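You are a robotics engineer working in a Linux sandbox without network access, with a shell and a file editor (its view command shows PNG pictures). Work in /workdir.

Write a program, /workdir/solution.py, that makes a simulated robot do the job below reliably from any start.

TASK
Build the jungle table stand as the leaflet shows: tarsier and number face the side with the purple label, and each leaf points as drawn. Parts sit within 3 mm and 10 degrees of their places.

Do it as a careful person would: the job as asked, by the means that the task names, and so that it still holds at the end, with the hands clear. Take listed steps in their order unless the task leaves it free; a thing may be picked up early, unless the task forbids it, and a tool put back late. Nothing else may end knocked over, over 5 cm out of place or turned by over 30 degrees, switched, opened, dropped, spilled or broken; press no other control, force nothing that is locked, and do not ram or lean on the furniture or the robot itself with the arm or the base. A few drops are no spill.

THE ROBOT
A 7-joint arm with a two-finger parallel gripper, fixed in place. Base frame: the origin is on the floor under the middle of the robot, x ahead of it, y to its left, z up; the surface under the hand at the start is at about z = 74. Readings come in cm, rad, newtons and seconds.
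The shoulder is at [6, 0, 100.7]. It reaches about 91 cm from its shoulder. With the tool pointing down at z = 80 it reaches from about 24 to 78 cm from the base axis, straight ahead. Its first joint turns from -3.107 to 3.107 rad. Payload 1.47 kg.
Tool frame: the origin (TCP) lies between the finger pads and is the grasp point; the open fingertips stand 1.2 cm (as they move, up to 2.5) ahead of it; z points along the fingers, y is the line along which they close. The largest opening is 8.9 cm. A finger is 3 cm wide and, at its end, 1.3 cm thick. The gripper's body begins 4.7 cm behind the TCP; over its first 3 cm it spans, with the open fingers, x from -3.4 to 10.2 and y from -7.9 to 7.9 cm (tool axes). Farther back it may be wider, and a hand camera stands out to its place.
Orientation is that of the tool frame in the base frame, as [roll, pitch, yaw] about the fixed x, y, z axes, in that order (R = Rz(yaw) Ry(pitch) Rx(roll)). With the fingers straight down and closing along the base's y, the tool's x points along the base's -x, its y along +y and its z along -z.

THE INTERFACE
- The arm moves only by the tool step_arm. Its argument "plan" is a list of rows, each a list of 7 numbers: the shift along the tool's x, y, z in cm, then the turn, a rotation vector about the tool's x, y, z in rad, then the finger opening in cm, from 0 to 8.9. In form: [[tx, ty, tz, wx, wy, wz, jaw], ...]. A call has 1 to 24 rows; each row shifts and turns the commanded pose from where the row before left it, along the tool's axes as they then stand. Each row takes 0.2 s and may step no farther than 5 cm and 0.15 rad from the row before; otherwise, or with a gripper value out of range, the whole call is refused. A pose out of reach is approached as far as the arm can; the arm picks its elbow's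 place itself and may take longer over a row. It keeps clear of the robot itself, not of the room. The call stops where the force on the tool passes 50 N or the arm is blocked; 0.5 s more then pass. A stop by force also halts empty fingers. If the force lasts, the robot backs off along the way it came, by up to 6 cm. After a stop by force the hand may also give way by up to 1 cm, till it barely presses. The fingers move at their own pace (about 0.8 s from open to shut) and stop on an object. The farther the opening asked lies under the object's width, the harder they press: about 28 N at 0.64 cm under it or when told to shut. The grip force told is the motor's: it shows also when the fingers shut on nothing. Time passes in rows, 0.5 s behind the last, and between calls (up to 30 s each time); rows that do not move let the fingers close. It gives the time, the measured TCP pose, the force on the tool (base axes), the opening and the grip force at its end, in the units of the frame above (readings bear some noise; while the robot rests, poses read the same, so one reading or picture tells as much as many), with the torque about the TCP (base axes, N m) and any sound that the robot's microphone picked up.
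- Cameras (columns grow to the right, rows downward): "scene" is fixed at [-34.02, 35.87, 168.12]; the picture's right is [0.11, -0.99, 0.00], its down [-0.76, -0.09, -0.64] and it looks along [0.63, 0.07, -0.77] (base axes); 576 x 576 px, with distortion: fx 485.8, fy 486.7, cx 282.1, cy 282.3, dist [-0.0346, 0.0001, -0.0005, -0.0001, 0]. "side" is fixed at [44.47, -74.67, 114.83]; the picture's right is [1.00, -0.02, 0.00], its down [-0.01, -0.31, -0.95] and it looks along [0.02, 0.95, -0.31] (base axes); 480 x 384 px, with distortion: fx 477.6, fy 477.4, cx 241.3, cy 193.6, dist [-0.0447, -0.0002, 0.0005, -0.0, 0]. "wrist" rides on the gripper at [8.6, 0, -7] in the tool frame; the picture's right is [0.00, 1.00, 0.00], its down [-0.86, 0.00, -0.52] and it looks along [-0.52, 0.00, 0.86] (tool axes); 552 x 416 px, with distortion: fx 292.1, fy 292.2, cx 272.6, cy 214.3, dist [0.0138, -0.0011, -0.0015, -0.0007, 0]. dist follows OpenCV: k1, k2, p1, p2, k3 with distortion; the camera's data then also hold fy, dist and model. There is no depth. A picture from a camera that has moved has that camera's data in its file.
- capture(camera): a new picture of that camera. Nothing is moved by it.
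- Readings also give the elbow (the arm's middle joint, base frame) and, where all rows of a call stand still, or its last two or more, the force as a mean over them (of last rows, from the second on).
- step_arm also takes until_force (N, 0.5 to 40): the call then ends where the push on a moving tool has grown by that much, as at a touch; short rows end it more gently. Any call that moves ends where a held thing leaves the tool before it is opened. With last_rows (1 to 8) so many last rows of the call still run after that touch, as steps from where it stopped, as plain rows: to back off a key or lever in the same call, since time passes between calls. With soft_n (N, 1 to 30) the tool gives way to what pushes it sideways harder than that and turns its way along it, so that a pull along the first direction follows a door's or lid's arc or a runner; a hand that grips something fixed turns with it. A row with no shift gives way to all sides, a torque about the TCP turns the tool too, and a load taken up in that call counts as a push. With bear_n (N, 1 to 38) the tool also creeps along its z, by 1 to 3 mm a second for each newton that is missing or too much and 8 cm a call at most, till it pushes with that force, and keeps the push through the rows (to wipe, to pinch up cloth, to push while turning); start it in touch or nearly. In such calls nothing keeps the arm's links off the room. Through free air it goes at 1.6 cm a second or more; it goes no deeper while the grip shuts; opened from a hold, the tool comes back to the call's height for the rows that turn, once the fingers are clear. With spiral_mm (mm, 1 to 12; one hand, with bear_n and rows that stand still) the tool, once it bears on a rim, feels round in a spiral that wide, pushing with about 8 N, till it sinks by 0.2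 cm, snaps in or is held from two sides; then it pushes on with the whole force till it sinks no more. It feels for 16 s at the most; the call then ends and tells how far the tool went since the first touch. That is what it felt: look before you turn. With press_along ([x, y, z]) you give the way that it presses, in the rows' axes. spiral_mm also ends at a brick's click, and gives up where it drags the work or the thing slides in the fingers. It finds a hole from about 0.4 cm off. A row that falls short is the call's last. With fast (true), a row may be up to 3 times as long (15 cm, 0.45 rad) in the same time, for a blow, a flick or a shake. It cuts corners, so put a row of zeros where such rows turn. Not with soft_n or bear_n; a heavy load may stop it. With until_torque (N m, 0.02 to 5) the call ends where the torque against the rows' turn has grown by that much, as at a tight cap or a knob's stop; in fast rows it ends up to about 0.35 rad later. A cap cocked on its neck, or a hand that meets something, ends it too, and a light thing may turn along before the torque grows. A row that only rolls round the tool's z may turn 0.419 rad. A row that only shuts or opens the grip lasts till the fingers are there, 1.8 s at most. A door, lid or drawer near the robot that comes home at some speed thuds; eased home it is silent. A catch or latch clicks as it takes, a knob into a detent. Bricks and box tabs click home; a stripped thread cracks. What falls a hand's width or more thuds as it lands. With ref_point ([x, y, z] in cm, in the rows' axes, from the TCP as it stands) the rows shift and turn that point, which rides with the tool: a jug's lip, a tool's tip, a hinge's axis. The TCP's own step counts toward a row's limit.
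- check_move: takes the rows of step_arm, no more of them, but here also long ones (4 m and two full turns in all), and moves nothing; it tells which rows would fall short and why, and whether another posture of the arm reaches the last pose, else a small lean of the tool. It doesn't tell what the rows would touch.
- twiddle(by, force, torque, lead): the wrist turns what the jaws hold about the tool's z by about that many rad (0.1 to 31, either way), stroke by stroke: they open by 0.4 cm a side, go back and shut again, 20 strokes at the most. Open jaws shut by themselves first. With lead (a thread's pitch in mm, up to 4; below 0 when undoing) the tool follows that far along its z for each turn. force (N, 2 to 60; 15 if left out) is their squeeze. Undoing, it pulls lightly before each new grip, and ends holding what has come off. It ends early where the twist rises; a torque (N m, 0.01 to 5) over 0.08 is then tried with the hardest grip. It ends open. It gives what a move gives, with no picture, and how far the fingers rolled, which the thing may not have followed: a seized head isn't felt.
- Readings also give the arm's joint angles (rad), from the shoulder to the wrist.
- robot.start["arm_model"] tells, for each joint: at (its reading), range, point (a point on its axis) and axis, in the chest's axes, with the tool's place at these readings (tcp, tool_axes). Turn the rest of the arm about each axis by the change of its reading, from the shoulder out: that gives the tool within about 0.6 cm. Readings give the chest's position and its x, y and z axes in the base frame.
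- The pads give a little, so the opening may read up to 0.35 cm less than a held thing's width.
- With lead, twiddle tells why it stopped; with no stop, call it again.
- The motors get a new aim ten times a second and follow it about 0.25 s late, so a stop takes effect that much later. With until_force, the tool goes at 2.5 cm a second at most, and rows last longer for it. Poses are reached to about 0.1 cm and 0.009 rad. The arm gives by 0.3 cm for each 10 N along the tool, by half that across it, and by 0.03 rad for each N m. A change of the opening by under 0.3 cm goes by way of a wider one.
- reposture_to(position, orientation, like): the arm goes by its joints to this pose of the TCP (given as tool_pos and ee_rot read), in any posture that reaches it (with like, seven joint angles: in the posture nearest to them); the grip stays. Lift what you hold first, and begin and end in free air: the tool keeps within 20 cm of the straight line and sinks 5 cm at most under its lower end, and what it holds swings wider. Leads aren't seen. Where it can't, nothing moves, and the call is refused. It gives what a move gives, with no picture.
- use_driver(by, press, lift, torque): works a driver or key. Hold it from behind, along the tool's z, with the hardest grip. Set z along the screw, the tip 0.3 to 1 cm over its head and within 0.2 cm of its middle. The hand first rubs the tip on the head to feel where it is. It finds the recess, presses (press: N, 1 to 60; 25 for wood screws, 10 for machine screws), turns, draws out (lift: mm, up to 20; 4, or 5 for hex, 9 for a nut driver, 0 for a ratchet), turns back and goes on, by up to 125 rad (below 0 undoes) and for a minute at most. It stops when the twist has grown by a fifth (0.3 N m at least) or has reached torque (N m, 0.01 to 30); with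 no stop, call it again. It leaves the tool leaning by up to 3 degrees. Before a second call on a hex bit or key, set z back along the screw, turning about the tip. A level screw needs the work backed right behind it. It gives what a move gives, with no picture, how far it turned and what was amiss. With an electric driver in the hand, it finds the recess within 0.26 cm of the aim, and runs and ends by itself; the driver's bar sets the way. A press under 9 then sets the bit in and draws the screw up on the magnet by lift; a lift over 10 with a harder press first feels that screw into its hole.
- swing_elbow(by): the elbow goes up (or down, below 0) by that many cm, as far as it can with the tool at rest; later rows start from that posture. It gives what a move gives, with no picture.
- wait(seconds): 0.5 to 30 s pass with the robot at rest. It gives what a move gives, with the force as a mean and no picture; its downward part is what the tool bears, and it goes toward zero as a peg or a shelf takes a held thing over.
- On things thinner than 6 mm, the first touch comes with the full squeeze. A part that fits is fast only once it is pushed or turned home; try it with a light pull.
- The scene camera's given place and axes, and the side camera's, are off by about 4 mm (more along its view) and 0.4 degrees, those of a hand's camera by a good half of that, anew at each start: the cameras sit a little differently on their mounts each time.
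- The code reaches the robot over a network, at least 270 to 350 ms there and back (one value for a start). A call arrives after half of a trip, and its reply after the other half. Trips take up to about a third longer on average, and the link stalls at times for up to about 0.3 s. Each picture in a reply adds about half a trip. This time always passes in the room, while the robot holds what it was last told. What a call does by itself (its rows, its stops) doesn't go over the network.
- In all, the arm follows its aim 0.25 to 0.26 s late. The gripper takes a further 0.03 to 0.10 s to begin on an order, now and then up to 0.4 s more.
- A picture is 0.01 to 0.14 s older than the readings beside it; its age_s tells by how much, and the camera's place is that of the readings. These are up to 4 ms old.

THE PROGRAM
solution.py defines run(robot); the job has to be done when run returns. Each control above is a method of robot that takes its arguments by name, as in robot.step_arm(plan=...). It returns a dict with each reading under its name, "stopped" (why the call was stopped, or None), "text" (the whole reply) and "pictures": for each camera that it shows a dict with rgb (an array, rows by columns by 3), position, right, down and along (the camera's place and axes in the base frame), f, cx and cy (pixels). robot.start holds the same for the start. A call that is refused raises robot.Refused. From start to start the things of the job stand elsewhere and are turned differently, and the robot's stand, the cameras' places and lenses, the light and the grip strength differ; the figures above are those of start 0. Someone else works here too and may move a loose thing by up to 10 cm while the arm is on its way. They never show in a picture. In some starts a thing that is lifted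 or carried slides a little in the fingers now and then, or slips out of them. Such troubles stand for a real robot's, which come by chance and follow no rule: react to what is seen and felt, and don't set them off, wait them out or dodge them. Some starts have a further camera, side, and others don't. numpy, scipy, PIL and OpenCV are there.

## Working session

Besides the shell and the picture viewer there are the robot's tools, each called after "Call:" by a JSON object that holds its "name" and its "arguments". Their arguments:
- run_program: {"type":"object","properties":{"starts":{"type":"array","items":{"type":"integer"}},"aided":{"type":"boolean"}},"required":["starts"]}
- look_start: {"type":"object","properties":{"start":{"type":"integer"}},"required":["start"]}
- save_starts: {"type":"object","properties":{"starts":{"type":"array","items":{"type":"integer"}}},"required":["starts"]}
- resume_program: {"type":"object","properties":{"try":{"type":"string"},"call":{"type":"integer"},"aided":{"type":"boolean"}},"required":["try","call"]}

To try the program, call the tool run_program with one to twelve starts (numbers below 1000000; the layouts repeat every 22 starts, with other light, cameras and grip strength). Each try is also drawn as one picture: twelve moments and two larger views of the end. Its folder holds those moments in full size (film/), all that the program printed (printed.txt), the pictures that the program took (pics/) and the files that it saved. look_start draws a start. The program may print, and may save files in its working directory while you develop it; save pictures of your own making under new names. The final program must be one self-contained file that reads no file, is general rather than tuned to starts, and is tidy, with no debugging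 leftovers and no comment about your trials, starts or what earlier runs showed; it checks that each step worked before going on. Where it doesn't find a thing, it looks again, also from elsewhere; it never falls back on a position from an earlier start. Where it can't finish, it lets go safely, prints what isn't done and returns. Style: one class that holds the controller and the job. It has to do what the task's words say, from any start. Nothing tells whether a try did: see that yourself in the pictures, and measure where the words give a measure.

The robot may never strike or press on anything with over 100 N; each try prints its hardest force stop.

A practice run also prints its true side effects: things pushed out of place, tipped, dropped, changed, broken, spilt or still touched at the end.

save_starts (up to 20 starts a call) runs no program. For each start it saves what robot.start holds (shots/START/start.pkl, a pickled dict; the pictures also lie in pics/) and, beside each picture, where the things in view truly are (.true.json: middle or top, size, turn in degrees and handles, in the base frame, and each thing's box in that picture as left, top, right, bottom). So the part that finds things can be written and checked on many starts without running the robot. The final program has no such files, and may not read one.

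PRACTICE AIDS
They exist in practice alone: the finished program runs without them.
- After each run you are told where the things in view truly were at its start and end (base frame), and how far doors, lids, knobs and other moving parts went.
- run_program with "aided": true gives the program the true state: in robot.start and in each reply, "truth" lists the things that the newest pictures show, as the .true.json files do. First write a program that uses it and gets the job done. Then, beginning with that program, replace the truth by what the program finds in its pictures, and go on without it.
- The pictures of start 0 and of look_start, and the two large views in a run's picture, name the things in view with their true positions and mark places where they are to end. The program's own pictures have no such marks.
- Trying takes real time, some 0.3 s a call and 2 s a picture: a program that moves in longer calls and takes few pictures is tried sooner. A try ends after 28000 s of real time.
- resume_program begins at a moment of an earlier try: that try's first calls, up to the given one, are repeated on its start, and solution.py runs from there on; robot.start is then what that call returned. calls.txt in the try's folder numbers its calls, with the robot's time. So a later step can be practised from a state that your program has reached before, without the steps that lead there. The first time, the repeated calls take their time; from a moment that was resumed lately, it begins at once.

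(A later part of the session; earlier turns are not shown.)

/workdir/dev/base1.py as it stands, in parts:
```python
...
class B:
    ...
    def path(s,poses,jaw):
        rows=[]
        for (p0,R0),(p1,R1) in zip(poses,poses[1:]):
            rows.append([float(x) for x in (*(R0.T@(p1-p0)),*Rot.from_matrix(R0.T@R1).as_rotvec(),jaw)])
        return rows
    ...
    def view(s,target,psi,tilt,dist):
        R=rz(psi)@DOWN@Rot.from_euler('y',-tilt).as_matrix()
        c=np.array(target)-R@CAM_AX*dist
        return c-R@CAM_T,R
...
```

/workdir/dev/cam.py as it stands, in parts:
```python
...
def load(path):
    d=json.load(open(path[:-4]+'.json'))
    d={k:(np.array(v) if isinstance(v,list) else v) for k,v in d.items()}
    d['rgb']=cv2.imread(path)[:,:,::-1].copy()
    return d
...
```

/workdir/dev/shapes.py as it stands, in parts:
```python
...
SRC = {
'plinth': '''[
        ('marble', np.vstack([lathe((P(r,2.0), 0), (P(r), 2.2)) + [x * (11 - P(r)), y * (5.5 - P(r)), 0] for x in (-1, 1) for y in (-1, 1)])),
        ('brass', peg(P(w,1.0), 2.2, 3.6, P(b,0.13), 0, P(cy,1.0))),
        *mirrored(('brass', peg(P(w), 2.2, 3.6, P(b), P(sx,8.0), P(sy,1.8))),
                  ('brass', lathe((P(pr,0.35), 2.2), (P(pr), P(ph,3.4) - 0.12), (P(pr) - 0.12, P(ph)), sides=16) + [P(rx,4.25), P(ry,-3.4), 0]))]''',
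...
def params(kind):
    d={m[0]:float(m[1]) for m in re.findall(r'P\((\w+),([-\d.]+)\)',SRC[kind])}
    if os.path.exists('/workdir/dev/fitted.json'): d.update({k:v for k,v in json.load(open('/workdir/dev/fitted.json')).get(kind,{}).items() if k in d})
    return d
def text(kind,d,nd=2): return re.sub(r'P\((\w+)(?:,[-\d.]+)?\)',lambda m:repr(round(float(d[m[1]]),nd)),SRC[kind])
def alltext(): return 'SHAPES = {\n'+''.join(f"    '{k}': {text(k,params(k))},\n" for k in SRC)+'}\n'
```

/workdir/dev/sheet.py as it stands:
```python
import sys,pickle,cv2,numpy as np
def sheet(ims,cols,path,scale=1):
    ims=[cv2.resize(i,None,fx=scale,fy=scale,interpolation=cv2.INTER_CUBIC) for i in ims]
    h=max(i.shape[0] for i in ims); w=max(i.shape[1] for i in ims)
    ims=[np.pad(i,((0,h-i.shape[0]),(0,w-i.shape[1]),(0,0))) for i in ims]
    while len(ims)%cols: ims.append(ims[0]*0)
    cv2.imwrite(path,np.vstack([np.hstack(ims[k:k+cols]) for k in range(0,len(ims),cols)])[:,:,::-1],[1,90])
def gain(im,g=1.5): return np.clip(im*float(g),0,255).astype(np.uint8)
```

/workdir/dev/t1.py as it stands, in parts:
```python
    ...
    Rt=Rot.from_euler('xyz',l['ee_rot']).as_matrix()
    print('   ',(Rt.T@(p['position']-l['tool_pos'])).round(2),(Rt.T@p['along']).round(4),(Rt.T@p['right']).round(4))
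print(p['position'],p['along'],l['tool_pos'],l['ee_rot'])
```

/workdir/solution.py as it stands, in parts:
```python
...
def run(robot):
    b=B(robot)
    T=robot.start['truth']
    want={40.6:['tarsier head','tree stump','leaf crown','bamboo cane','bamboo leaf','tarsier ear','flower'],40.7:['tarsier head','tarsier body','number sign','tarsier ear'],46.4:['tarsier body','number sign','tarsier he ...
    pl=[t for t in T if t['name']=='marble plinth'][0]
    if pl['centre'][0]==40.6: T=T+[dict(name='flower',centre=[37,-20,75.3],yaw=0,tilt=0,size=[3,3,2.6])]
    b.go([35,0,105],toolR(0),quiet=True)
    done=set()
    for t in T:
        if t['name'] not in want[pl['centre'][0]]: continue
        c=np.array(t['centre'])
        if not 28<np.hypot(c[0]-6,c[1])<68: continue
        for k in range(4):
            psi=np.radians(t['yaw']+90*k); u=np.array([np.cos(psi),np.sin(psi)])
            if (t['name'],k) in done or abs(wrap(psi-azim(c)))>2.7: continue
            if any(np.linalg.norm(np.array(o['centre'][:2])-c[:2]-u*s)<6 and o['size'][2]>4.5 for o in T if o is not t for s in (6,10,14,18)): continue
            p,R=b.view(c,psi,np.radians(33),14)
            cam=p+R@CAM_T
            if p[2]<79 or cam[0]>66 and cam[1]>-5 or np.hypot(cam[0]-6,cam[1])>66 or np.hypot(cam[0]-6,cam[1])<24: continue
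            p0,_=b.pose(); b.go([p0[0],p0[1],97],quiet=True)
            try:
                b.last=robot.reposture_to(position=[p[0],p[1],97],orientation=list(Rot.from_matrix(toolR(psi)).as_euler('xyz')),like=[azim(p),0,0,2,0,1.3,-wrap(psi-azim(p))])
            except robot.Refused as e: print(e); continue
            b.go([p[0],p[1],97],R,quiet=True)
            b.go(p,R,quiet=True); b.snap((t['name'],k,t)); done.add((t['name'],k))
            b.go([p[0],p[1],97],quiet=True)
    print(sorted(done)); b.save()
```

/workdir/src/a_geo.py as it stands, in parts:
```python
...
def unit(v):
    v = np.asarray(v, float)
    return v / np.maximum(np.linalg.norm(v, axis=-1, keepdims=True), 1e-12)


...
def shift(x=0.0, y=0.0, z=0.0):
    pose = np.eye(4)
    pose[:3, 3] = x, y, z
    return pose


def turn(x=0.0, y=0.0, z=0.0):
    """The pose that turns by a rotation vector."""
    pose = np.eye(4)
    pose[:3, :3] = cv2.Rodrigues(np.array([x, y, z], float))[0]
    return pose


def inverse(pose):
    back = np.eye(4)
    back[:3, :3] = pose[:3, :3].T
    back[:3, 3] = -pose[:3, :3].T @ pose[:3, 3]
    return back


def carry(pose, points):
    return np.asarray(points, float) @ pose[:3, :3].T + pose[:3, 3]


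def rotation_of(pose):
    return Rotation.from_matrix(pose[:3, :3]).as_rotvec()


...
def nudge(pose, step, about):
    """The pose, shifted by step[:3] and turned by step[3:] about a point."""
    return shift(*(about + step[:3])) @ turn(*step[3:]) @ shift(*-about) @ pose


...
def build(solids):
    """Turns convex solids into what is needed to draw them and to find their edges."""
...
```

View /workdir/v/a.jpg

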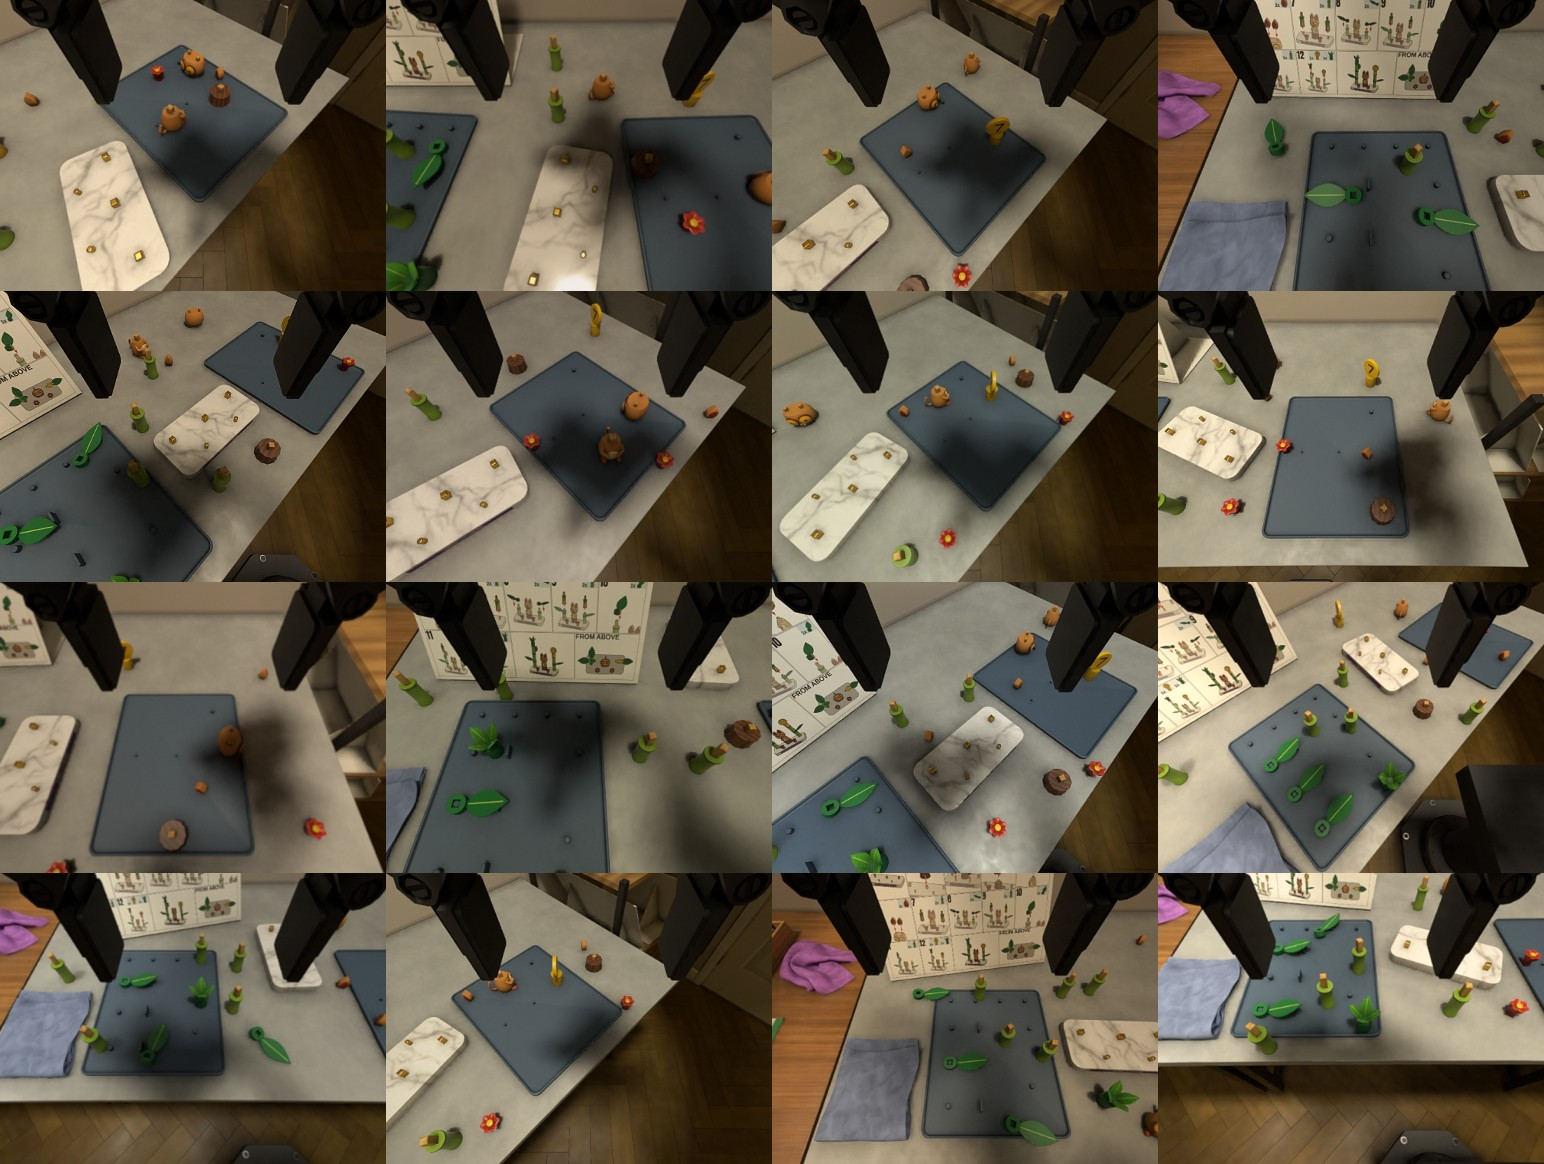

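```bash
cd /workdir; cat > src/b_vis.py <<'E'
# ---------------------------------------------------------------- pictures

#COLOURS
NAMES = list(COLOURS)
TINT = np.array([COLOURS[name][:2] for name in NAMES])
SPREAD = np.array([COLOURS[name][2:4] for name in NAMES])
HAND = len(NAMES)
OPPONENTS = np.array([[1.0, -1.0, 0.0], [0.5, 0.5, -1.0], [0.17, 0.17, 0.17]], np.float32).T


def tint(rgb):
    """Red against green and yellow against blue, whatever the brightness."""
    return rgb @ OPPONENTS[:, :2] / (rgb.sum(-1, keepdims=True) + 10)


def unlikeness(tints, colour):
    """By how many spreads the tints differ from a colour, along it and across it."""
    way = unit(TINT[colour])
    off = tints - TINT[colour]
    along = off[..., 0] * way[..., 0] + off[..., 1] * way[..., 1]
    across = off[..., 1] * way[..., 0] - off[..., 0] * way[..., 1]
    return np.hypot(along / SPREAD[colour, 0], across / SPREAD[colour, 1])


def camera_pose(picture):
    axes = np.array([picture['right'], picture['down'], picture['along']], float).T
    return shift(*picture['position']) @ turn(*Rotation.from_matrix(axes).as_rotvec())


def make_view(picture, pose, white):
    return Record(rgb=picture['rgb'].astype(np.float32) / np.float32(white), pose=pose, hand=[],
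                  focal=np.array([picture['f'], picture.get('fy', picture['f'])], float),
                  centre=np.array([picture['cx'], picture['cy']], float),
                  lens=np.array(picture.get('dist', np.zeros(5)), float))


def project(view, points):
    """Pixels and depths of points."""
    local = (points - view.pose[:3, 3]) @ view.pose[:3, :3]
    depth = local[..., 2]
    x, y = np.moveaxis(local[..., :2] / np.maximum(depth, 0.5)[..., None], -1, 0).clip(-3, 3)
    k1, k2, p1, p2, k3 = view.lens
    r = np.minimum(x * x + y * y, 3)
    bulge = 1 + r * (k1 + r * (k2 + r * k3))
    bent = np.stack([x * bulge + 2 * p1 * x * y + p2 * (r + 2 * x * x),
                     y * bulge + 2 * p2 * x * y + p1 * (r + 2 * y * y)], -1)
    return bent * view.focal + view.centre, depth


def sight_lines(view, pixels):
    bent = (np.asarray(pixels, float).reshape(-1, 1, 2) - view.centre) / view.focal
    flat = cv2.undistortPoints(bent, np.eye(3), view.lens).reshape(-1, 2)
    return unit(np.c_[flat, np.ones(len(flat))] @ view.pose[:3, :3].T)


def on_level(view, pixels, z):
    lines = sight_lines(view, pixels)
    return view.pose[:3, 3] + lines * ((z - view.pose[2, 3]) / np.minimum(lines[:, 2:], -1e-3))


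def in_frame(view, pixels, margin):
    size = np.array(view.rgb.shape[1::-1])
    return ((pixels >= margin) & (pixels <= size - 1 - margin)).all(-1)


def pick_pixels(image, pixels):
    pixels = pixels.astype(np.float32)
    return cv2.remap(image, pixels[..., 0], pixels[..., 1], cv2.INTER_LINEAR, borderMode=cv2.BORDER_REPLICATE)


# ---------------------------------------------------------------- fitting a shape to its edges

def first_hits(eye, lines, things):
    """For each sight line the depth, colour, normal, thing and piece that it meets first."""
    count = len(lines)
    hit = Record(depth=np.full(count, np.inf), colour=np.full(count, -1), normal=np.zeros((count, 3)),
                 thing=np.full(count, -1), piece=np.full(count, -1))
    for t, (shape, pose) in enumerate(things):
        start, ways = carry(inverse(pose), eye), lines @ pose[:3, :3]

        def passing(ball):
            to = ball.middle - start
            return np.flatnonzero(to @ to - (ways @ to) ** 2 < ball.radius ** 2)

        for p, piece in enumerate(shape.pieces if len(passing(shape)) else []):
            near = passing(piece)
            slope = ways[near] @ piece.planes[:, :3].T + 1e-12
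            reach = -(piece.planes[:, :3] @ start + piece.planes[:, 3]) / slope
            entry = np.where(slope < 0, reach, -np.inf)
            face = entry.argmax(1)
            depth = entry[np.arange(len(near)), face]
            met = (depth > 0) & (depth < np.where(slope > 0, reach, np.inf).min(1)) & (depth < hit.depth[near])
            rows = near[met]
            hit.depth[rows], hit.thing[rows], hit.piece[rows] = depth[met], t, p
            hit.colour[rows] = NAMES.index(piece.colour) if piece.colour in COLOURS else HAND
            hit.normal[rows] = piece.planes[face[met], :3] @ pose[:3, :3].T
    return hit


def outline(shape, pose, view, others=()):
    """The edge points of a shape that a view should show, with the colours on both sides."""
    eye = view.pose[:3, 3]
    sight = unit(shape.point - carry(inverse(pose), eye))
    one, two = (sight * shape.one).sum(1), (sight * shape.two).sum(1)
    rim = one * two < 0
    crease = (one < -0.15) & (two < -0.15) & ((shape.one * shape.two).sum(1) < 0.6)
    index = np.flatnonzero(rim | crease)
    out = unit(np.cross(sight[index], shape.along[index]))
    out *= np.where((out * (shape.one + shape.two)[index]).sum(1) < 0, -1, 1)[:, None]
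    point, out = carry(pose, shape.point[index]), out @ pose[:3, :3].T
    count = len(index)
    lines = unit(np.vstack([point - 0.04 * out, point + 0.1 * out]) - eye)
    hit = first_hits(eye, lines, [(shape, pose), *others, *view.hand])
    inner, outer = slice(0, count), slice(count, None)
    behind = hit.depth[outer] - np.linalg.norm(point - eye, axis=1)
    bent = (hit.normal[inner] * hit.normal[outer]).sum(1) < 0.7
    marked = (hit.colour[inner] != hit.colour[outer]) | (behind > 0.6) | bent
    pixel, depth = project(view, point)
    keep = ((hit.thing[inner] == 0) & (hit.piece[inner] == shape.piece[index]) & marked & (behind > -0.45)
            & (hit.colour[outer] != HAND) & in_frame(view, pixel, 5) & (depth > 3))
    span = shape.length[index] * np.linalg.norm(np.cross(sight[index], shape.along[index]), axis=1)
    return Record(index=index[keep], local=shape.point[index[keep]], out=(out @ pose[:3, :3])[keep],
                  inner=hit.colour[inner][keep], outer=hit.colour[outer][keep],
                  weight=np.minimum(span * view.focal[0] / depth.clip(3) / 4, 1)[keep])


def find_edges(line, pose, view, reach):
    """How many pixels outside each outline point its edge lies, and how clearly it shows."""
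    point = carry(pose, line.local)
    pixel, depth = project(view, point)
    local = (point - view.pose[:3, 3]) @ view.pose[:3, :3]
    out = line.out @ pose[:3, :3].T
    pull = out * (view.focal[0] / depth.clip(1))[:, None]
    normal = unit((out @ view.pose[:3, :2]))
    stretch = np.linalg.norm(np.c_[normal, -(normal * local[:, :2]).sum(1) / depth.clip(1)], axis=1)
    offsets = np.arange(-reach - 2.5, reach + 2.51, 0.5)
    across = normal[:, ::-1] * [1, -1]
    profile = sum(pick_pixels(view.rgb, (pixel + side * across)[:, None] + offsets[:, None] * normal[:, None])
                  for side in (-1, 0, 1)) / 3
    inside = (profile[:, :-10] + profile[:, 1:-9] + profile[:, 2:-8]) / 3
    outside = (profile[:, 10:] + profile[:, 9:-1] + profile[:, 8:-2]) / 3
    slope = np.linalg.norm((profile[:, 2:] - profile[:, :-2]) @ OPPONENTS, axis=2)
    slope = (slope[:, :-2] + 2 * slope[:, 1:-1] + slope[:, 2:]) / 4
    before, here, after = slope[:, 2:-4], slope[:, 3:-3], slope[:, 4:-2]
    first, second = tint(inside), tint(outside)
    contrast = (np.linalg.norm(first - second, axis=2) / 0.12
                + np.abs(np.log((inside.sum(2) + 10) / (outside.sum(2) + 10))) / 0.9)
    own = 1 / (1 + (unlikeness(first, line.inner[:, None]) / 3.5) ** 4)
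    known = (line.outer >= 0)[:, None]
    other = np.where(known, 1 / (1 + (unlikeness(second, line.outer.clip(0)[:, None]) / 3.5) ** 4),
                     1 - 0.6 / (1 + (unlikeness(second, line.inner[:, None]) / 2.5) ** 4))
    clear = np.tanh(contrast) * own * (0.3 + 0.7 * other) * ((here >= before) & (here > after))
    best = (clear * np.exp(-0.5 * (offsets[5:-5] / (0.8 * reach)) ** 2)).argmax(1)
    rows = np.arange(len(best))
    before, here, after = before[rows, best], here[rows, best], after[rows, best]
    fine = ((before - after) / np.minimum(before - 2 * here + after, -1e-6) / 4).clip(-0.3, 0.3)
    return Record(point=point, pull=pull * stretch[:, None], off=offsets[5:-5][best] + fine,
                  clear=clear[rows, best], weight=line.weight)


def motion_rows(edges, about):
    """How the edge points move in the picture for a small shift and turn about a point."""
    return np.c_[edges.pull, np.cross(edges.point - about, edges.pull)]


def trust(edges, rest, reach):
    return edges.weight * edges.clear / (1 + (rest / (0.3 * reach)) ** 2) / 0.7 ** 2


def fit(shape, pose, views, give, others=(), reaches=(6, 4, 3, 2, 2), anchor=None):
    """Moves a pose till the shape's outline lies on the edges in all views.

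    give holds how far it may well be from the anchor: three shifts and three turns, in base axes.
    """
    anchor = pose if anchor is None else anchor
    stiff = 1 / np.square(give)
    found = []
    for count, reach in enumerate(reaches):
        if count % 2 == 0:
            lines = [(outline(shape, pose, view, others), view) for view in views]
        found = [find_edges(line, pose, view, reach) for line, view in lines if len(line.index)]
        if not found:
            return Record(pose=pose, match=0.0, seen=0.0, doubt=np.array(give, float))
        edges = Record(**{key: np.concatenate([vars(e)[key] for e in found]) for key in vars(found[0])})
        about = pose[:3, 3]
        rows = motion_rows(edges, about)
        drift = np.r_[about - anchor[:3, 3], rotation_of(pose @ inverse(anchor))]
        step = np.zeros(6)
        for scale in (2 * reach, reach, reach):
            weight = trust(edges, edges.off - rows @ step, scale)
            normal = rows.T * weight @ rows + np.diag(stiff)
            step = np.linalg.solve(normal, rows.T @ (weight * edges.off) - stiff * drift)
        pose = nudge(pose, step, about)
    close = edges.clear / (1 + ((edges.off - rows @ step) / 0.9) ** 4)
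    return Record(pose=pose, match=close @ edges.weight / edges.weight.sum(), seen=edges.weight.sum(),
                  doubt=np.sqrt(np.diag(np.linalg.inv(normal))))
E
cat > dev/colours.py <<'E'
COLOURS = {
    'marble': (0.01, 0.02, 0.04, 0.03),
    'brass': (0.12, 0.33, 0.1, 0.05),
    'cane': (-0.06, 0.33, 0.08, 0.04),
    'wood': (0.16, 0.25, 0.06, 0.04),
    'bark': (0.22, 0.2, 0.08, 0.04),
    'red': (0.55, 0.3, 0.15, 0.06),
    'gold': (0.13, 0.46, 0.08, 0.04),
    'fur': (0.24, 0.3, 0.07, 0.04),
    'cream': (0.06, 0.13, 0.06, 0.04),
    'dark': (0.25, 0.2, 0.1, 0.05),
    'iris': (0.2, 0.42, 0.08, 0.05),
    'leaf': (-0.35, 0.17, 0.12, 0.06),
    'vein': (-0.08, 0.18, 0.1, 0.06),
    'hole': (-0.25, 0.12, 0.2, 0.1),
    'sprout': (-0.22, 0.3, 0.1, 0.05),
}
E
cat > dev/lib.py <<'E'
import sys,os,pickle,json,glob,time; sys.path.insert(0,'/workdir/dev')
import shapes
def source(parts=('a_geo','b_vis')):
    s='\n\n'.join(open(f'/workdir/src/{p}.py').read() for p in parts)
    return s.replace('#SHAPES\n',shapes.alltext()).replace('#COLOURS\n',open('/workdir/dev/colours.py').read())
_parts=[os.path.basename(f)[:-3] for f in sorted(glob.glob('/workdir/src/*.py'))]
_src=source(_parts); open('/tmp/whole.py','w').write(_src)
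exec(compile(_src,'/tmp/whole.py','exec'))
from sheet import sheet,gain
KIND={'marble plinth':'plinth','bamboo cane':'cane','bamboo leaf':'leaf','leaf crown':'crown','number sign':'sign','tree stump':'stump','tarsier body':'body','tarsier head':'head','tarsier ear':'ear','flower':'flower'}
OFF={'leaf':(3.3,0),'body':(0,0.55),'head':(0,-0.2)}
def truth_pose(t):
    k=KIND[t['name']]; o=OFF.get(k,(0,0))
    return k,shift(*t['centre'])@turn(z=np.radians(t['yaw']))@turn(y=np.radians(t['tilt']) if k=='leaf' else 0)@shift(-o[0],-o[1],-t['size'][2]/2)
def draw(view,items,half=None,scale=3,centre=None):
    im=gain(view.rgb,min(3,200/np.percentile(view.rgb.max(2),95)))
    if centre is None: centre=project(view,carry(items[0][1],items[0][0].middle))[0]
    if half is None: half=int(items[0][0].radius*300/project(view,items[0][1][:3,3])[1])+8; scale=150/half
    M=np.array([[-scale,0,(centre[0]+half)*scale],[0,-scale,(centre[1]+half)*scale]])
    n=int(round(2*half*scale)); im=cv2.warpAffine(im,M,(n,n),flags=cv2.INTER_CUBIC)
    im=gain(im,min(3,220/max(1,np.percentile(im.max(2),92))))
    for i,(sh,pose) in enumerate(items):
        l=outline(sh,pose,view,items[:i]+items[i+1:])
        for u in project(view,carry(pose,l.local))[0]@M[:,:2].T+M[:,2]: cv2.circle(im,(int(round(u[0]*8)),int(round(u[1]*8))),7,(0,255,255),-1,cv2.LINE_AA,3)
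    return im
def grey_white(rgb):
    p=rgb.reshape(-1,3).astype(np.float32); t=tint(p)
    m=(p.sum(1)>200)&(p.max(1)<245)&(abs(t[:,0]-0.02)<0.05)&(t[:,1]>0)&(t[:,1]<0.14)
    w=np.median(p[m]/p[m].mean(1,keepdims=True),0) if m.sum()>500 else np.array([1.08,1,0.88])
    return w
E
cat > dev/fitshape.py <<'E'
from lib import *
from lib import _src
RUNS=['006_start1','010_start1','010_start10','010_start4','011_start1','011_start4']
def fingers(view,gap):
    tool=view.pose@inverse(np.array([[0,-.856,-.517,8.6],[1,0,0,0],[0,-.517,.856,-7],[0,0,0,1]]))
    tip=-3+np.sqrt(5.5**2-(gap/2-0.85)**2)
    return [(build([('hand',box(-1.9,1.9,s*(gap/2-.2),s*(gap/2+1.6),tip-5,tip+.2)) for s in (1,-1)]+[('hand',box(-2,2,s*(gap/2),s*(gap/2+4),tip-9,tip-3.5)) for s in (1,-1)]),tool)]
def load_all():
    V=[];O=[]
    for ri,r in enumerate(RUNS):
        L=pickle.load(open(f'/workdir/runs/{r}/log.pkl','rb'))
        white=np.median([grey_white(l['pic']['rgb']) for l in L],0)
        T=list(L[-1]['truth'])
        if r.endswith('start1'): T.append(dict(name='flower',centre=[36.9,-20.3,75.2],yaw=0,tilt=0,size=[3,3,2.4]))
        o0=len(O)
        for t in T:
            k,p=truth_pose(t); O.append(Record(kind=k,pose=p,p0=p.copy(),run=ri,tilt=t['tilt']))
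        for l in L:
            v=make_view(l['pic'],camera_pose(l['pic']),white); v.hand=fingers(v,8.9); v.given=v.pose.copy(); v.run=ri; v.noise=np.zeros(6)
            v.objs=[]
            for i in range(o0,len(O)):
                px,d=project(v,O[i].pose[:3,3]+[0,0,1.5])
                if 7<d<(30 if O[i].kind=='plinth' else 24) and in_frame(v,px,20): v.objs.append(i)
            V.append(v)
    return V,O
if __name__=='__main__':
  V,O=load_all(); mount=[np.zeros(6) for r in RUNS]
  if os.path.exists('/workdir/dev/ba.pkl'):
    mount,ns,ps=pickle.load(open('/workdir/dev/ba.pkl','rb'))
    for v,n in zip(V,ns): v.noise=n
    for o,p in zip(O,ps): o.pose=p
  P={k:shapes.params(k) for k in shapes.SRC}
  P0={k:{m[0]:float(m[1]) for m in shapes.re.findall(r'P\((\w+),([-\d.]+)\)',shapes.SRC[k])} for k in P}
  def solids(k,d): return eval(shapes.text(k,d,6))
  idx={}; n=0
  for k in P: idx[k]=n; n+=len(P[k])
  iO=n; n+=6*len(O); iM=n; n+=6*len(RUNS); iV=n; n+=6*len(V)
  for reach,free in eval(sys.argv[1]):
    S={};D={}
    for k in P:
        so=solids(k,P[k]); sh=S[k]=build(so); allp=np.vstack([p for c,p in so]); st=np.cumsum([0]+[len(p) for c,p in so])
        A=np.zeros(len(sh.point),int);Bi=A.copy();W=np.zeros(len(A))
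        for j,(pt,al,pc) in enumerate(zip(sh.point,sh.along,sh.piece)):
            q=so[pc][1]-pt; t=q@al; on=np.linalg.norm(q-t[:,None]*al,axis=1)<1e-5
            a=np.where(on&(t<0),t,-99).argmax(); b=np.where(on&(t>0),t,99).argmin(); A[j]=a+st[pc];Bi[j]=b+st[pc];W[j]=-t[a]/(t[b]-t[a])
        dd=np.array([(np.vstack([p for c,p in solids(k,{**P[k],q:P[k][q]+1e-3})])-allp)/1e-3 for q in P[k]])
        D[k]=dd[:,A]*(1-W)[:,None]+dd[:,Bi]*W[:,None]
    H=np.zeros((n,n));g=np.zeros(n); stats={k:[] for k in P}; cols={c:[] for c in NAMES}
    for vi,v in enumerate(V):
        m=mount[v.run]+v.noise; v.pose=v.given@shift(*m[:3])@turn(*m[3:])
        for i in v.objs:
            o=O[i]; others=[(S[O[j].kind],O[j].pose) for j in range(len(O)) if j!=i and O[j].run==v.run and np.linalg.norm(O[j].pose[:3,3]-o.pose[:3,3])<20]
            l=outline(S[o.kind],o.pose,v,others)
            if len(l.index)<10: continue
            e=find_edges(l,o.pose,v,reach); w=trust(e,e.off,reach*1.3)
            Js=np.einsum('pnk,nk->np',D[o.kind][:,l.index],e.pull@o.pose[:3,:3])*free
            Jo=motion_rows(e,o.pose[:3,3]); Jc=-motion_rows(e,v.pose[:3,3]); Jc=np.c_[Jc[:,:3]@v.pose[:3,:3],Jc[:,3:]@v.pose[:3,:3]]
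            J=np.c_[Js,Jo,Jc,Jc]; ii=np.r_[idx[o.kind]+np.arange(len(P[o.kind])),iO+6*i+np.arange(6),iM+6*v.run+np.arange(6),iV+6*vi+np.arange(6)]
            H[np.ix_(ii,ii)]+=J.T*w@J; g[ii]+=J.T@(w*e.off)
            stats[o.kind].append((e.clear/(1+(e.off/0.9)**4))@e.weight/e.weight.sum())
    def prior(i,cur,sig):
        ii=i+np.arange(len(cur)); H[ii,ii]+=1/np.square(sig); g[ii]-=np.array(cur)/np.square(sig)
    for k in P: prior(idx[k],[P[k][q]-P0[k][q] for q in P[k]],np.full(len(P[k]),0.05))
    for i,o in enumerate(O):
        s=[.3,.3,.3,.1,.1,.05] if o.tilt else [.3 if o.kind in('flower','leaf','body','head') else .04]*2+[.001,1e-4,1e-4,.01]
        if not o.tilt: o.p0[2,3]=round(o.p0[2,3]*2)/2
        prior(iO+6*i,np.r_[o.pose[:3,3]-o.p0[:3,3],rotation_of(o.pose@inverse(o.p0))],s)
    for r in range(len(RUNS)): prior(iM+6*r,mount[r],[.3]*3+[.006]*3)
    for vi,v in enumerate(V): prior(iV+6*vi,v.noise,[.04]*3+[.003]*3)
    x=np.linalg.solve(H,g)
    for k in P:
        for j,q in enumerate(P[k]): P[k][q]+=x[idx[k]+j]
    for i,o in enumerate(O): o.pose=nudge(o.pose,x[iO+6*i:][:6],o.pose[:3,3])
    for r in range(len(RUNS)): mount[r]=mount[r]+x[iM+6*r:][:6]
    for vi,v in enumerate(V): v.noise=v.noise+x[iV+6*vi:][:6]
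    print(reach,free,{k:round(float(np.mean(s)),2) for k,s in stats.items()},flush=True)
  json.dump(P,open('/workdir/dev/fitted.json','w')); pickle.dump((mount,[v.noise for v in V],[o.pose for o in O]),open('/workdir/dev/ba.pkl','wb'))
  print(np.round(mount,3)); print('noise',np.std([v.noise for v in V],0).round(4))
  for k in P: print(k,{q:round(float(x),2) for q,x in P[k].items()})
E
cd dev; time python3 fitshape.py "[(8,0),(6,0),(4,0),(4,1),(4,1),(3,1),(3,1),(2,1),(2,1)]"
```

```text
8 0 {'plinth': 0.25, 'cane': 0.33, 'stump': 0.37, 'flower': 0.05, 'body': 0.11, 'head': 0.13, 'ear': 0.26, 'leaf': 0.3, 'crown': 0.24, 'sign': 0.12}
6 0 {'plinth': 0.35, 'cane': 0.56, 'stump': 0.6, 'flower': 0.08, 'body': 0.29, 'head': 0.24, 'ear': 0.52, 'leaf': 0.54, 'crown': 0.33, 'sign': 0.43}
4 0 {'plinth': 0.38, 'cane': 0.6, 'stump': 0.62, 'flower': 0.1, 'body': 0.38, 'head': 0.31, 'ear': 0.57, 'leaf': 0.57, 'crown': 0.35, 'sign': 0.48}
4 1 {'plinth': 0.38, 'cane': 0.61, 'stump': 0.62, 'flower': 0.11, 'body': 0.4, 'head': 0.33, 'ear': 0.57, 'leaf': 0.58, 'crown': 0.35, 'sign': 0.49}
4 1 {'plinth': 0.49, 'cane': 0.58, 'stump': 0.66, 'flower': 0.11, 'body': 0.59, 'head': 0.46, 'ear': 0.62, 'leaf': 0.71, 'crown': 0.47, 'sign': 0.68}
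3 1 {'plinth': 0.5, 'cane': 0.65, 'stump': 0.67, 'flower': 0.13, 'body': 0.62, 'head': 0.51, 'ear': 0.63, 'leaf': 0.73, 'crown': 0.51, 'sign': 0.68}
3 1 {'plinth': 0.5, 'cane': 0.66, 'stump': 0.66, 'flower': 0.14, 'body': 0.62, 'head': 0.53, 'ear': 0.64, 'leaf': 0.73, 'crown': 0.54, 'sign': 0.68}
2 1 {'plinth': 0.5, 'cane': 0.66, 'stump': 0.67, 'flower': 0.15, 'body': 0.62, 'head': 0.55, 'ear': 0.64, 'leaf': 0.74, 'crown': 0.57, 'sign': 0.68}
2 1 {'plinth': 0.5, 'cane': 0.66, 'stump': 0.66, 'flower': 0.15, 'body': 0.62, 'head': 0.56, 'ear': 0.64, 'leaf': 0.74, 'crown': 0.59, 'sign': 0.68}
[[ 0.018 -0.033  0.105 -0.001  0.002  0.   ]
 [ 0.027 -0.066  0.127 -0.002  0.001 -0.   ]
 [-0.034  0.229 -0.032  0.002  0.001  0.001]
 [ 0.193 -0.083 -0.25  -0.004  0.003 -0.003]
 [ 0.017 -0.001  0.142 -0.     0.003 -0.001]
 [ 0.197 -0.02  -0.249 -0.001  0.001 -0.002]]
noise [0.0149 0.016  0.0222 0.0009 0.0009 0.0014]
plinth {'r': 2.04, 'w': 0.96, 'b': 0.14, 'cy': 1.19, 'sx': 8.02, 'sy': 1.99, 'pr': 0.37, 'ph': 3.41, 'rx': 4.31, 'ry': -3.3}
cane {'r0': 1.34, 'z0': 0.2, 'r1': 1.17, 'z1': 0.81, 'r2': 1.16, 'z2': 5.07, 'r3': 1.37, 'z4': 5.2, 'r4': 1.36, 'w': 0.99, 'b': 0.13}
stump {'r0': 2.3, 'r1': 2.19, 'z1': 0.58, 'r2': 2.06, 'z2': 2.38, 'w': 0.98, 'b': 0.11}
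flower {'r0': 0.89, 'r1': 0.82, 'z1': 1.23, 'r2': 1.35, 'z2': 2.46, 'r3': 0.53}
body {'r0': 1.64, 'r1': 2.03, 'z1': 0.77, 'r2': 2.04, 'z2': 1.97, 'r3': 1.71, 'r4': 1.46, 'z4': 4.18, 'ov': 1.01, 'w': 0.99, 'b': 0.15, 'bz': 1.89, 'by': -2.04, 'br': 1.38, 'br2': 1.01, 'bs': 0.9, 'a0': 1.59, 'a1': -0.38, 'a2': 3.32, 'e0': 1.86, 'e1': -1.44, 'e2': 2.48, 'ar': 0.29, 'h0': 0.74, 'h1': -2.26, 'h2': 2.69, 'fr': 0.52, 'fz': 0.53, 'fo': 1.32, 'f0': 1.02, 'f1': -1.8, 't0': 0.7, 't1': 2.99, 't2': 0.89, 'tr': 0.25, 't3': 3.39, 't4': 2.15, 't5': 2.91, 't6': 3.41}
head {'r0': 1.66, 'r1': 2.44, 'z1': 0.69, 'r2': 2.83, 'z2': 1.72, 'r3': 2.75, 'z3': 3.0, 'r4': 2.37, 'z4': 4.0, 'ov': 0.8, 'w': 0.58, 'b': 0.08, 'px': 1.45, 'py': 0.0, 'e0': 1.15, 'e1': -1.67, 'ez': 2.34, 'e2': 1.31, 'e3': -2.15, 'er': 1.14, 'ir': 1.07, 'ir2': 0.55}
ear {'x0': 0.64, 'x1': 1.03, 'z1': 1.0, 'x2': 0.88, 'z2': 1.9, 'z3': 2.95, 't': 0.62, 'u0': 0.4, 'v0': 0.39, 'u1': 0.7, 'v1': 1.11, 'u2': 0.55, 'v2': 1.84, 'v3': 2.5}
leaf {'r': 1.35, 'h': 1.17, 'x0': 1.01, 'z0': 0.48, 'x1': 7.86, 'z1': 2.66, 'w': 3.69, 't': 0.23, 'be': 0.9, 'fu': 0.97, 'v0': 1.56, 'v1': 0.83, 'v2': 7.16, 'v3': 2.65, 's': 0.52}
crown {'r': 1.33, 'h': 2.85, 'x0': 0.44, 'z0': 2.94, 'x1': 2.35, 'z1': 6.13, 'w': 1.9, 't': 0.27, 'be': 0.85, 'fu': 0.93}
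sign {'r': 1.34, 'h': 3.07, 'c': 5.3, 'R': 2.38, 't': 0.4}
real	0m55.167s
user	0m58.453s
sys	0m1.861s
```

```bash
cd /workdir/dev; cat > showfit.py <<'E'
from fitshape import *
V,O=load_all(); mount,ns,ps=pickle.load(open('/workdir/dev/ba.pkl','rb'))
for v,n in zip(V,ns): m=mount[v.run]+n; v.pose=v.given@shift(*m[:3])@turn(*m[3:])
for o,p in zip(O,ps): o.pose=p
S={k:build(s) for k,s in SHAPES.items()}
def interior(shape,pose,v,others=()):
    c,d=project(v,carry(pose,shape.middle)); r=shape.radius*300/d
    g=np.arange(-r,r,2.0); px=np.stack(np.meshgrid(c[0]+g,c[1]+g),-1)
    h=first_hits(v.pose[:3,3],sight_lines(v,px),[(shape,pose),*others,*v.hand])
    lab=np.where(h.thing==0,h.colour,99).reshape(px.shape[:2]).astype(np.uint8); k=np.ones((3,3),np.uint8)
    ok=(cv2.erode(lab,k)==cv2.dilate(lab,k))|(lab==NAMES.index('vein')); ok&=(lab!=99)&in_frame(v,px,2)
    return lab[ok],pick_pixels(v.rgb,px)[ok]
if __name__=='__main__':
  cols={}
  for v in V[::2]:
    for i in v.objs:
        lab,rgb=interior(S[O[i].kind],O[i].pose,v)
        for c in set(lab): cols.setdefault((NAMES[c],O[i].kind),[]).append(rgb[lab==c])
  for k in sorted(cols):
    p=np.vstack(cols[k]); t=tint(p); m=np.median(t,0); w=unit(m); a=(t-m)@w; b=(t-m)@[-w[1],w[0]]
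    print(k,m.round(2),np.percentile(a,[5,16,84,95]).round(2),np.percentile(b,[5,16,84,95]).round(2),np.median(p.sum(1)).round())
  ims=[]
  for k in S:
    c=[(project(v,O[i].pose[:3,3])[1],vi,i) for vi,v in enumerate(V) for i in v.objs if O[i].kind==k]
    for runs in ((0,2,3),(4,5)):
        cc=sorted(x for x in c if V[x[1]].run in runs and in_frame(V[x[1]],project(V[x[1]],O[x[2]].pose[:3,3])[0],120))
        if cc: ims.append(draw(V[cc[0][1]],[(S[k],O[cc[0][2]].pose)]))
  sheet(ims,5,'../v/a.jpg')
  print([o.pose[:3,3] for o in O if o.kind=='flower'])
E
python3 showfit.py
```

```text
('bark', 'stump') [0.15 0.16] [-0.15 -0.11  0.08  0.11] [-0.02 -0.01  0.02  0.02] 83.0
('brass', 'plinth') [0.12 0.3 ] [-0.1  -0.04  0.06  0.1 ] [-0.03 -0.01  0.01  0.02] 192.0
('cane', 'cane') [-0.07  0.25] [-0.12 -0.06  0.06  0.09] [-0.04 -0.02  0.02  0.04] 104.0
('cream', 'body') [0.08 0.17] [-0.05 -0.04  0.01  0.02] [-0.01 -0.01  0.    0.01] 113.0
('dark', 'head') [0.23 0.21] [-0.18 -0.14  0.06  0.09] [-0.02 -0.01  0.01  0.02] 86.0
('fur', 'body') [0.15 0.21] [-0.06 -0.05  0.07  0.11] [-0.01 -0.01  0.01  0.01] 225.0
('fur', 'ear') [0.18 0.27] [-0.06 -0.03  0.04  0.05] [-0.03 -0.01  0.01  0.01] 125.0
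('fur', 'head') [0.17 0.25] [-0.08 -0.06  0.05  0.09] [-0.01 -0.01  0.01  0.01] 210.0
('gold', 'flower') [0.32 0.27] [-0.36 -0.36  0.14  0.2 ] [-0.09 -0.08  0.13  0.2 ] 177.0
('gold', 'sign') [0.13 0.39] [-0.19 -0.08  0.06  0.07] [-0.05 -0.02  0.01  0.03] 159.0
('hole', 'leaf') [-0.06 -0.06] [-0.04 -0.02  0.06  0.09] [-0.45 -0.3   0.02  0.02] 91.0
('iris', 'head') [0.18 0.37] [-0.18 -0.12  0.07  0.1 ] [-0.03 -0.02  0.02  0.03] 149.0
('leaf', 'crown') [-0.27  0.11] [-0.15 -0.08  0.08  0.12] [-0.05 -0.03  0.02  0.04] 54.0
('leaf', 'leaf') [-0.27  0.09] [-0.18 -0.12  0.06  0.09] [-0.03 -0.02  0.01  0.02] 159.0
('marble', 'plinth') [0.01 0.01] [-0.02 -0.02  0.05  0.06] [-0.01 -0.    0.01  0.02] 337.0
('red', 'body') [0.29 0.24] [-0.26 -0.2   0.11  0.16] [-0.03 -0.01  0.03  0.04] 32.0
('red', 'ear') [0.42 0.27] [-0.08 -0.05  0.03  0.05] [-0.04 -0.01  0.01  0.02] 61.0
('red', 'flower') [0.24 0.21] [-0.32 -0.28  0.21  0.28] [-0.11 -0.09  0.02  0.17] 111.0
('sprout', 'crown') [-0.27  0.27] [-0.15 -0.08  0.05  0.1 ] [-0.06 -0.04  0.02  0.05] 109.0
('vein', 'leaf') [-0.09  0.13] [-0.04 -0.02  0.02  0.04] [-0.02 -0.01  0.02  0.04] 293.0
('wood', 'body') [0.1  0.18] [-0.05 -0.04  0.18  0.23] [-0.06 -0.04  0.    0.  ] 274.0
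('wood', 'cane') [0.12 0.23] [-0.08 -0.04  0.04  0.08] [-0.03 -0.02  0.01  0.02] 141.0
('wood', 'head') [0.13 0.23] [-0.1  -0.07  0.07  0.16] [-0.03 -0.01  0.01  0.01] 164.0
('wood', 'stump') [0.13 0.23] [-0.08 -0.06  0.12  0.15] [-0.06 -0.03  0.    0.01] 146.0
[array([ 36.86414573, -20.00295255,  74.00010408]), array([ 36.7175498 , -20.21774242,  74.0000022 ]), array([ 36.91681803, -19.74454392,  73.99993611])]
```

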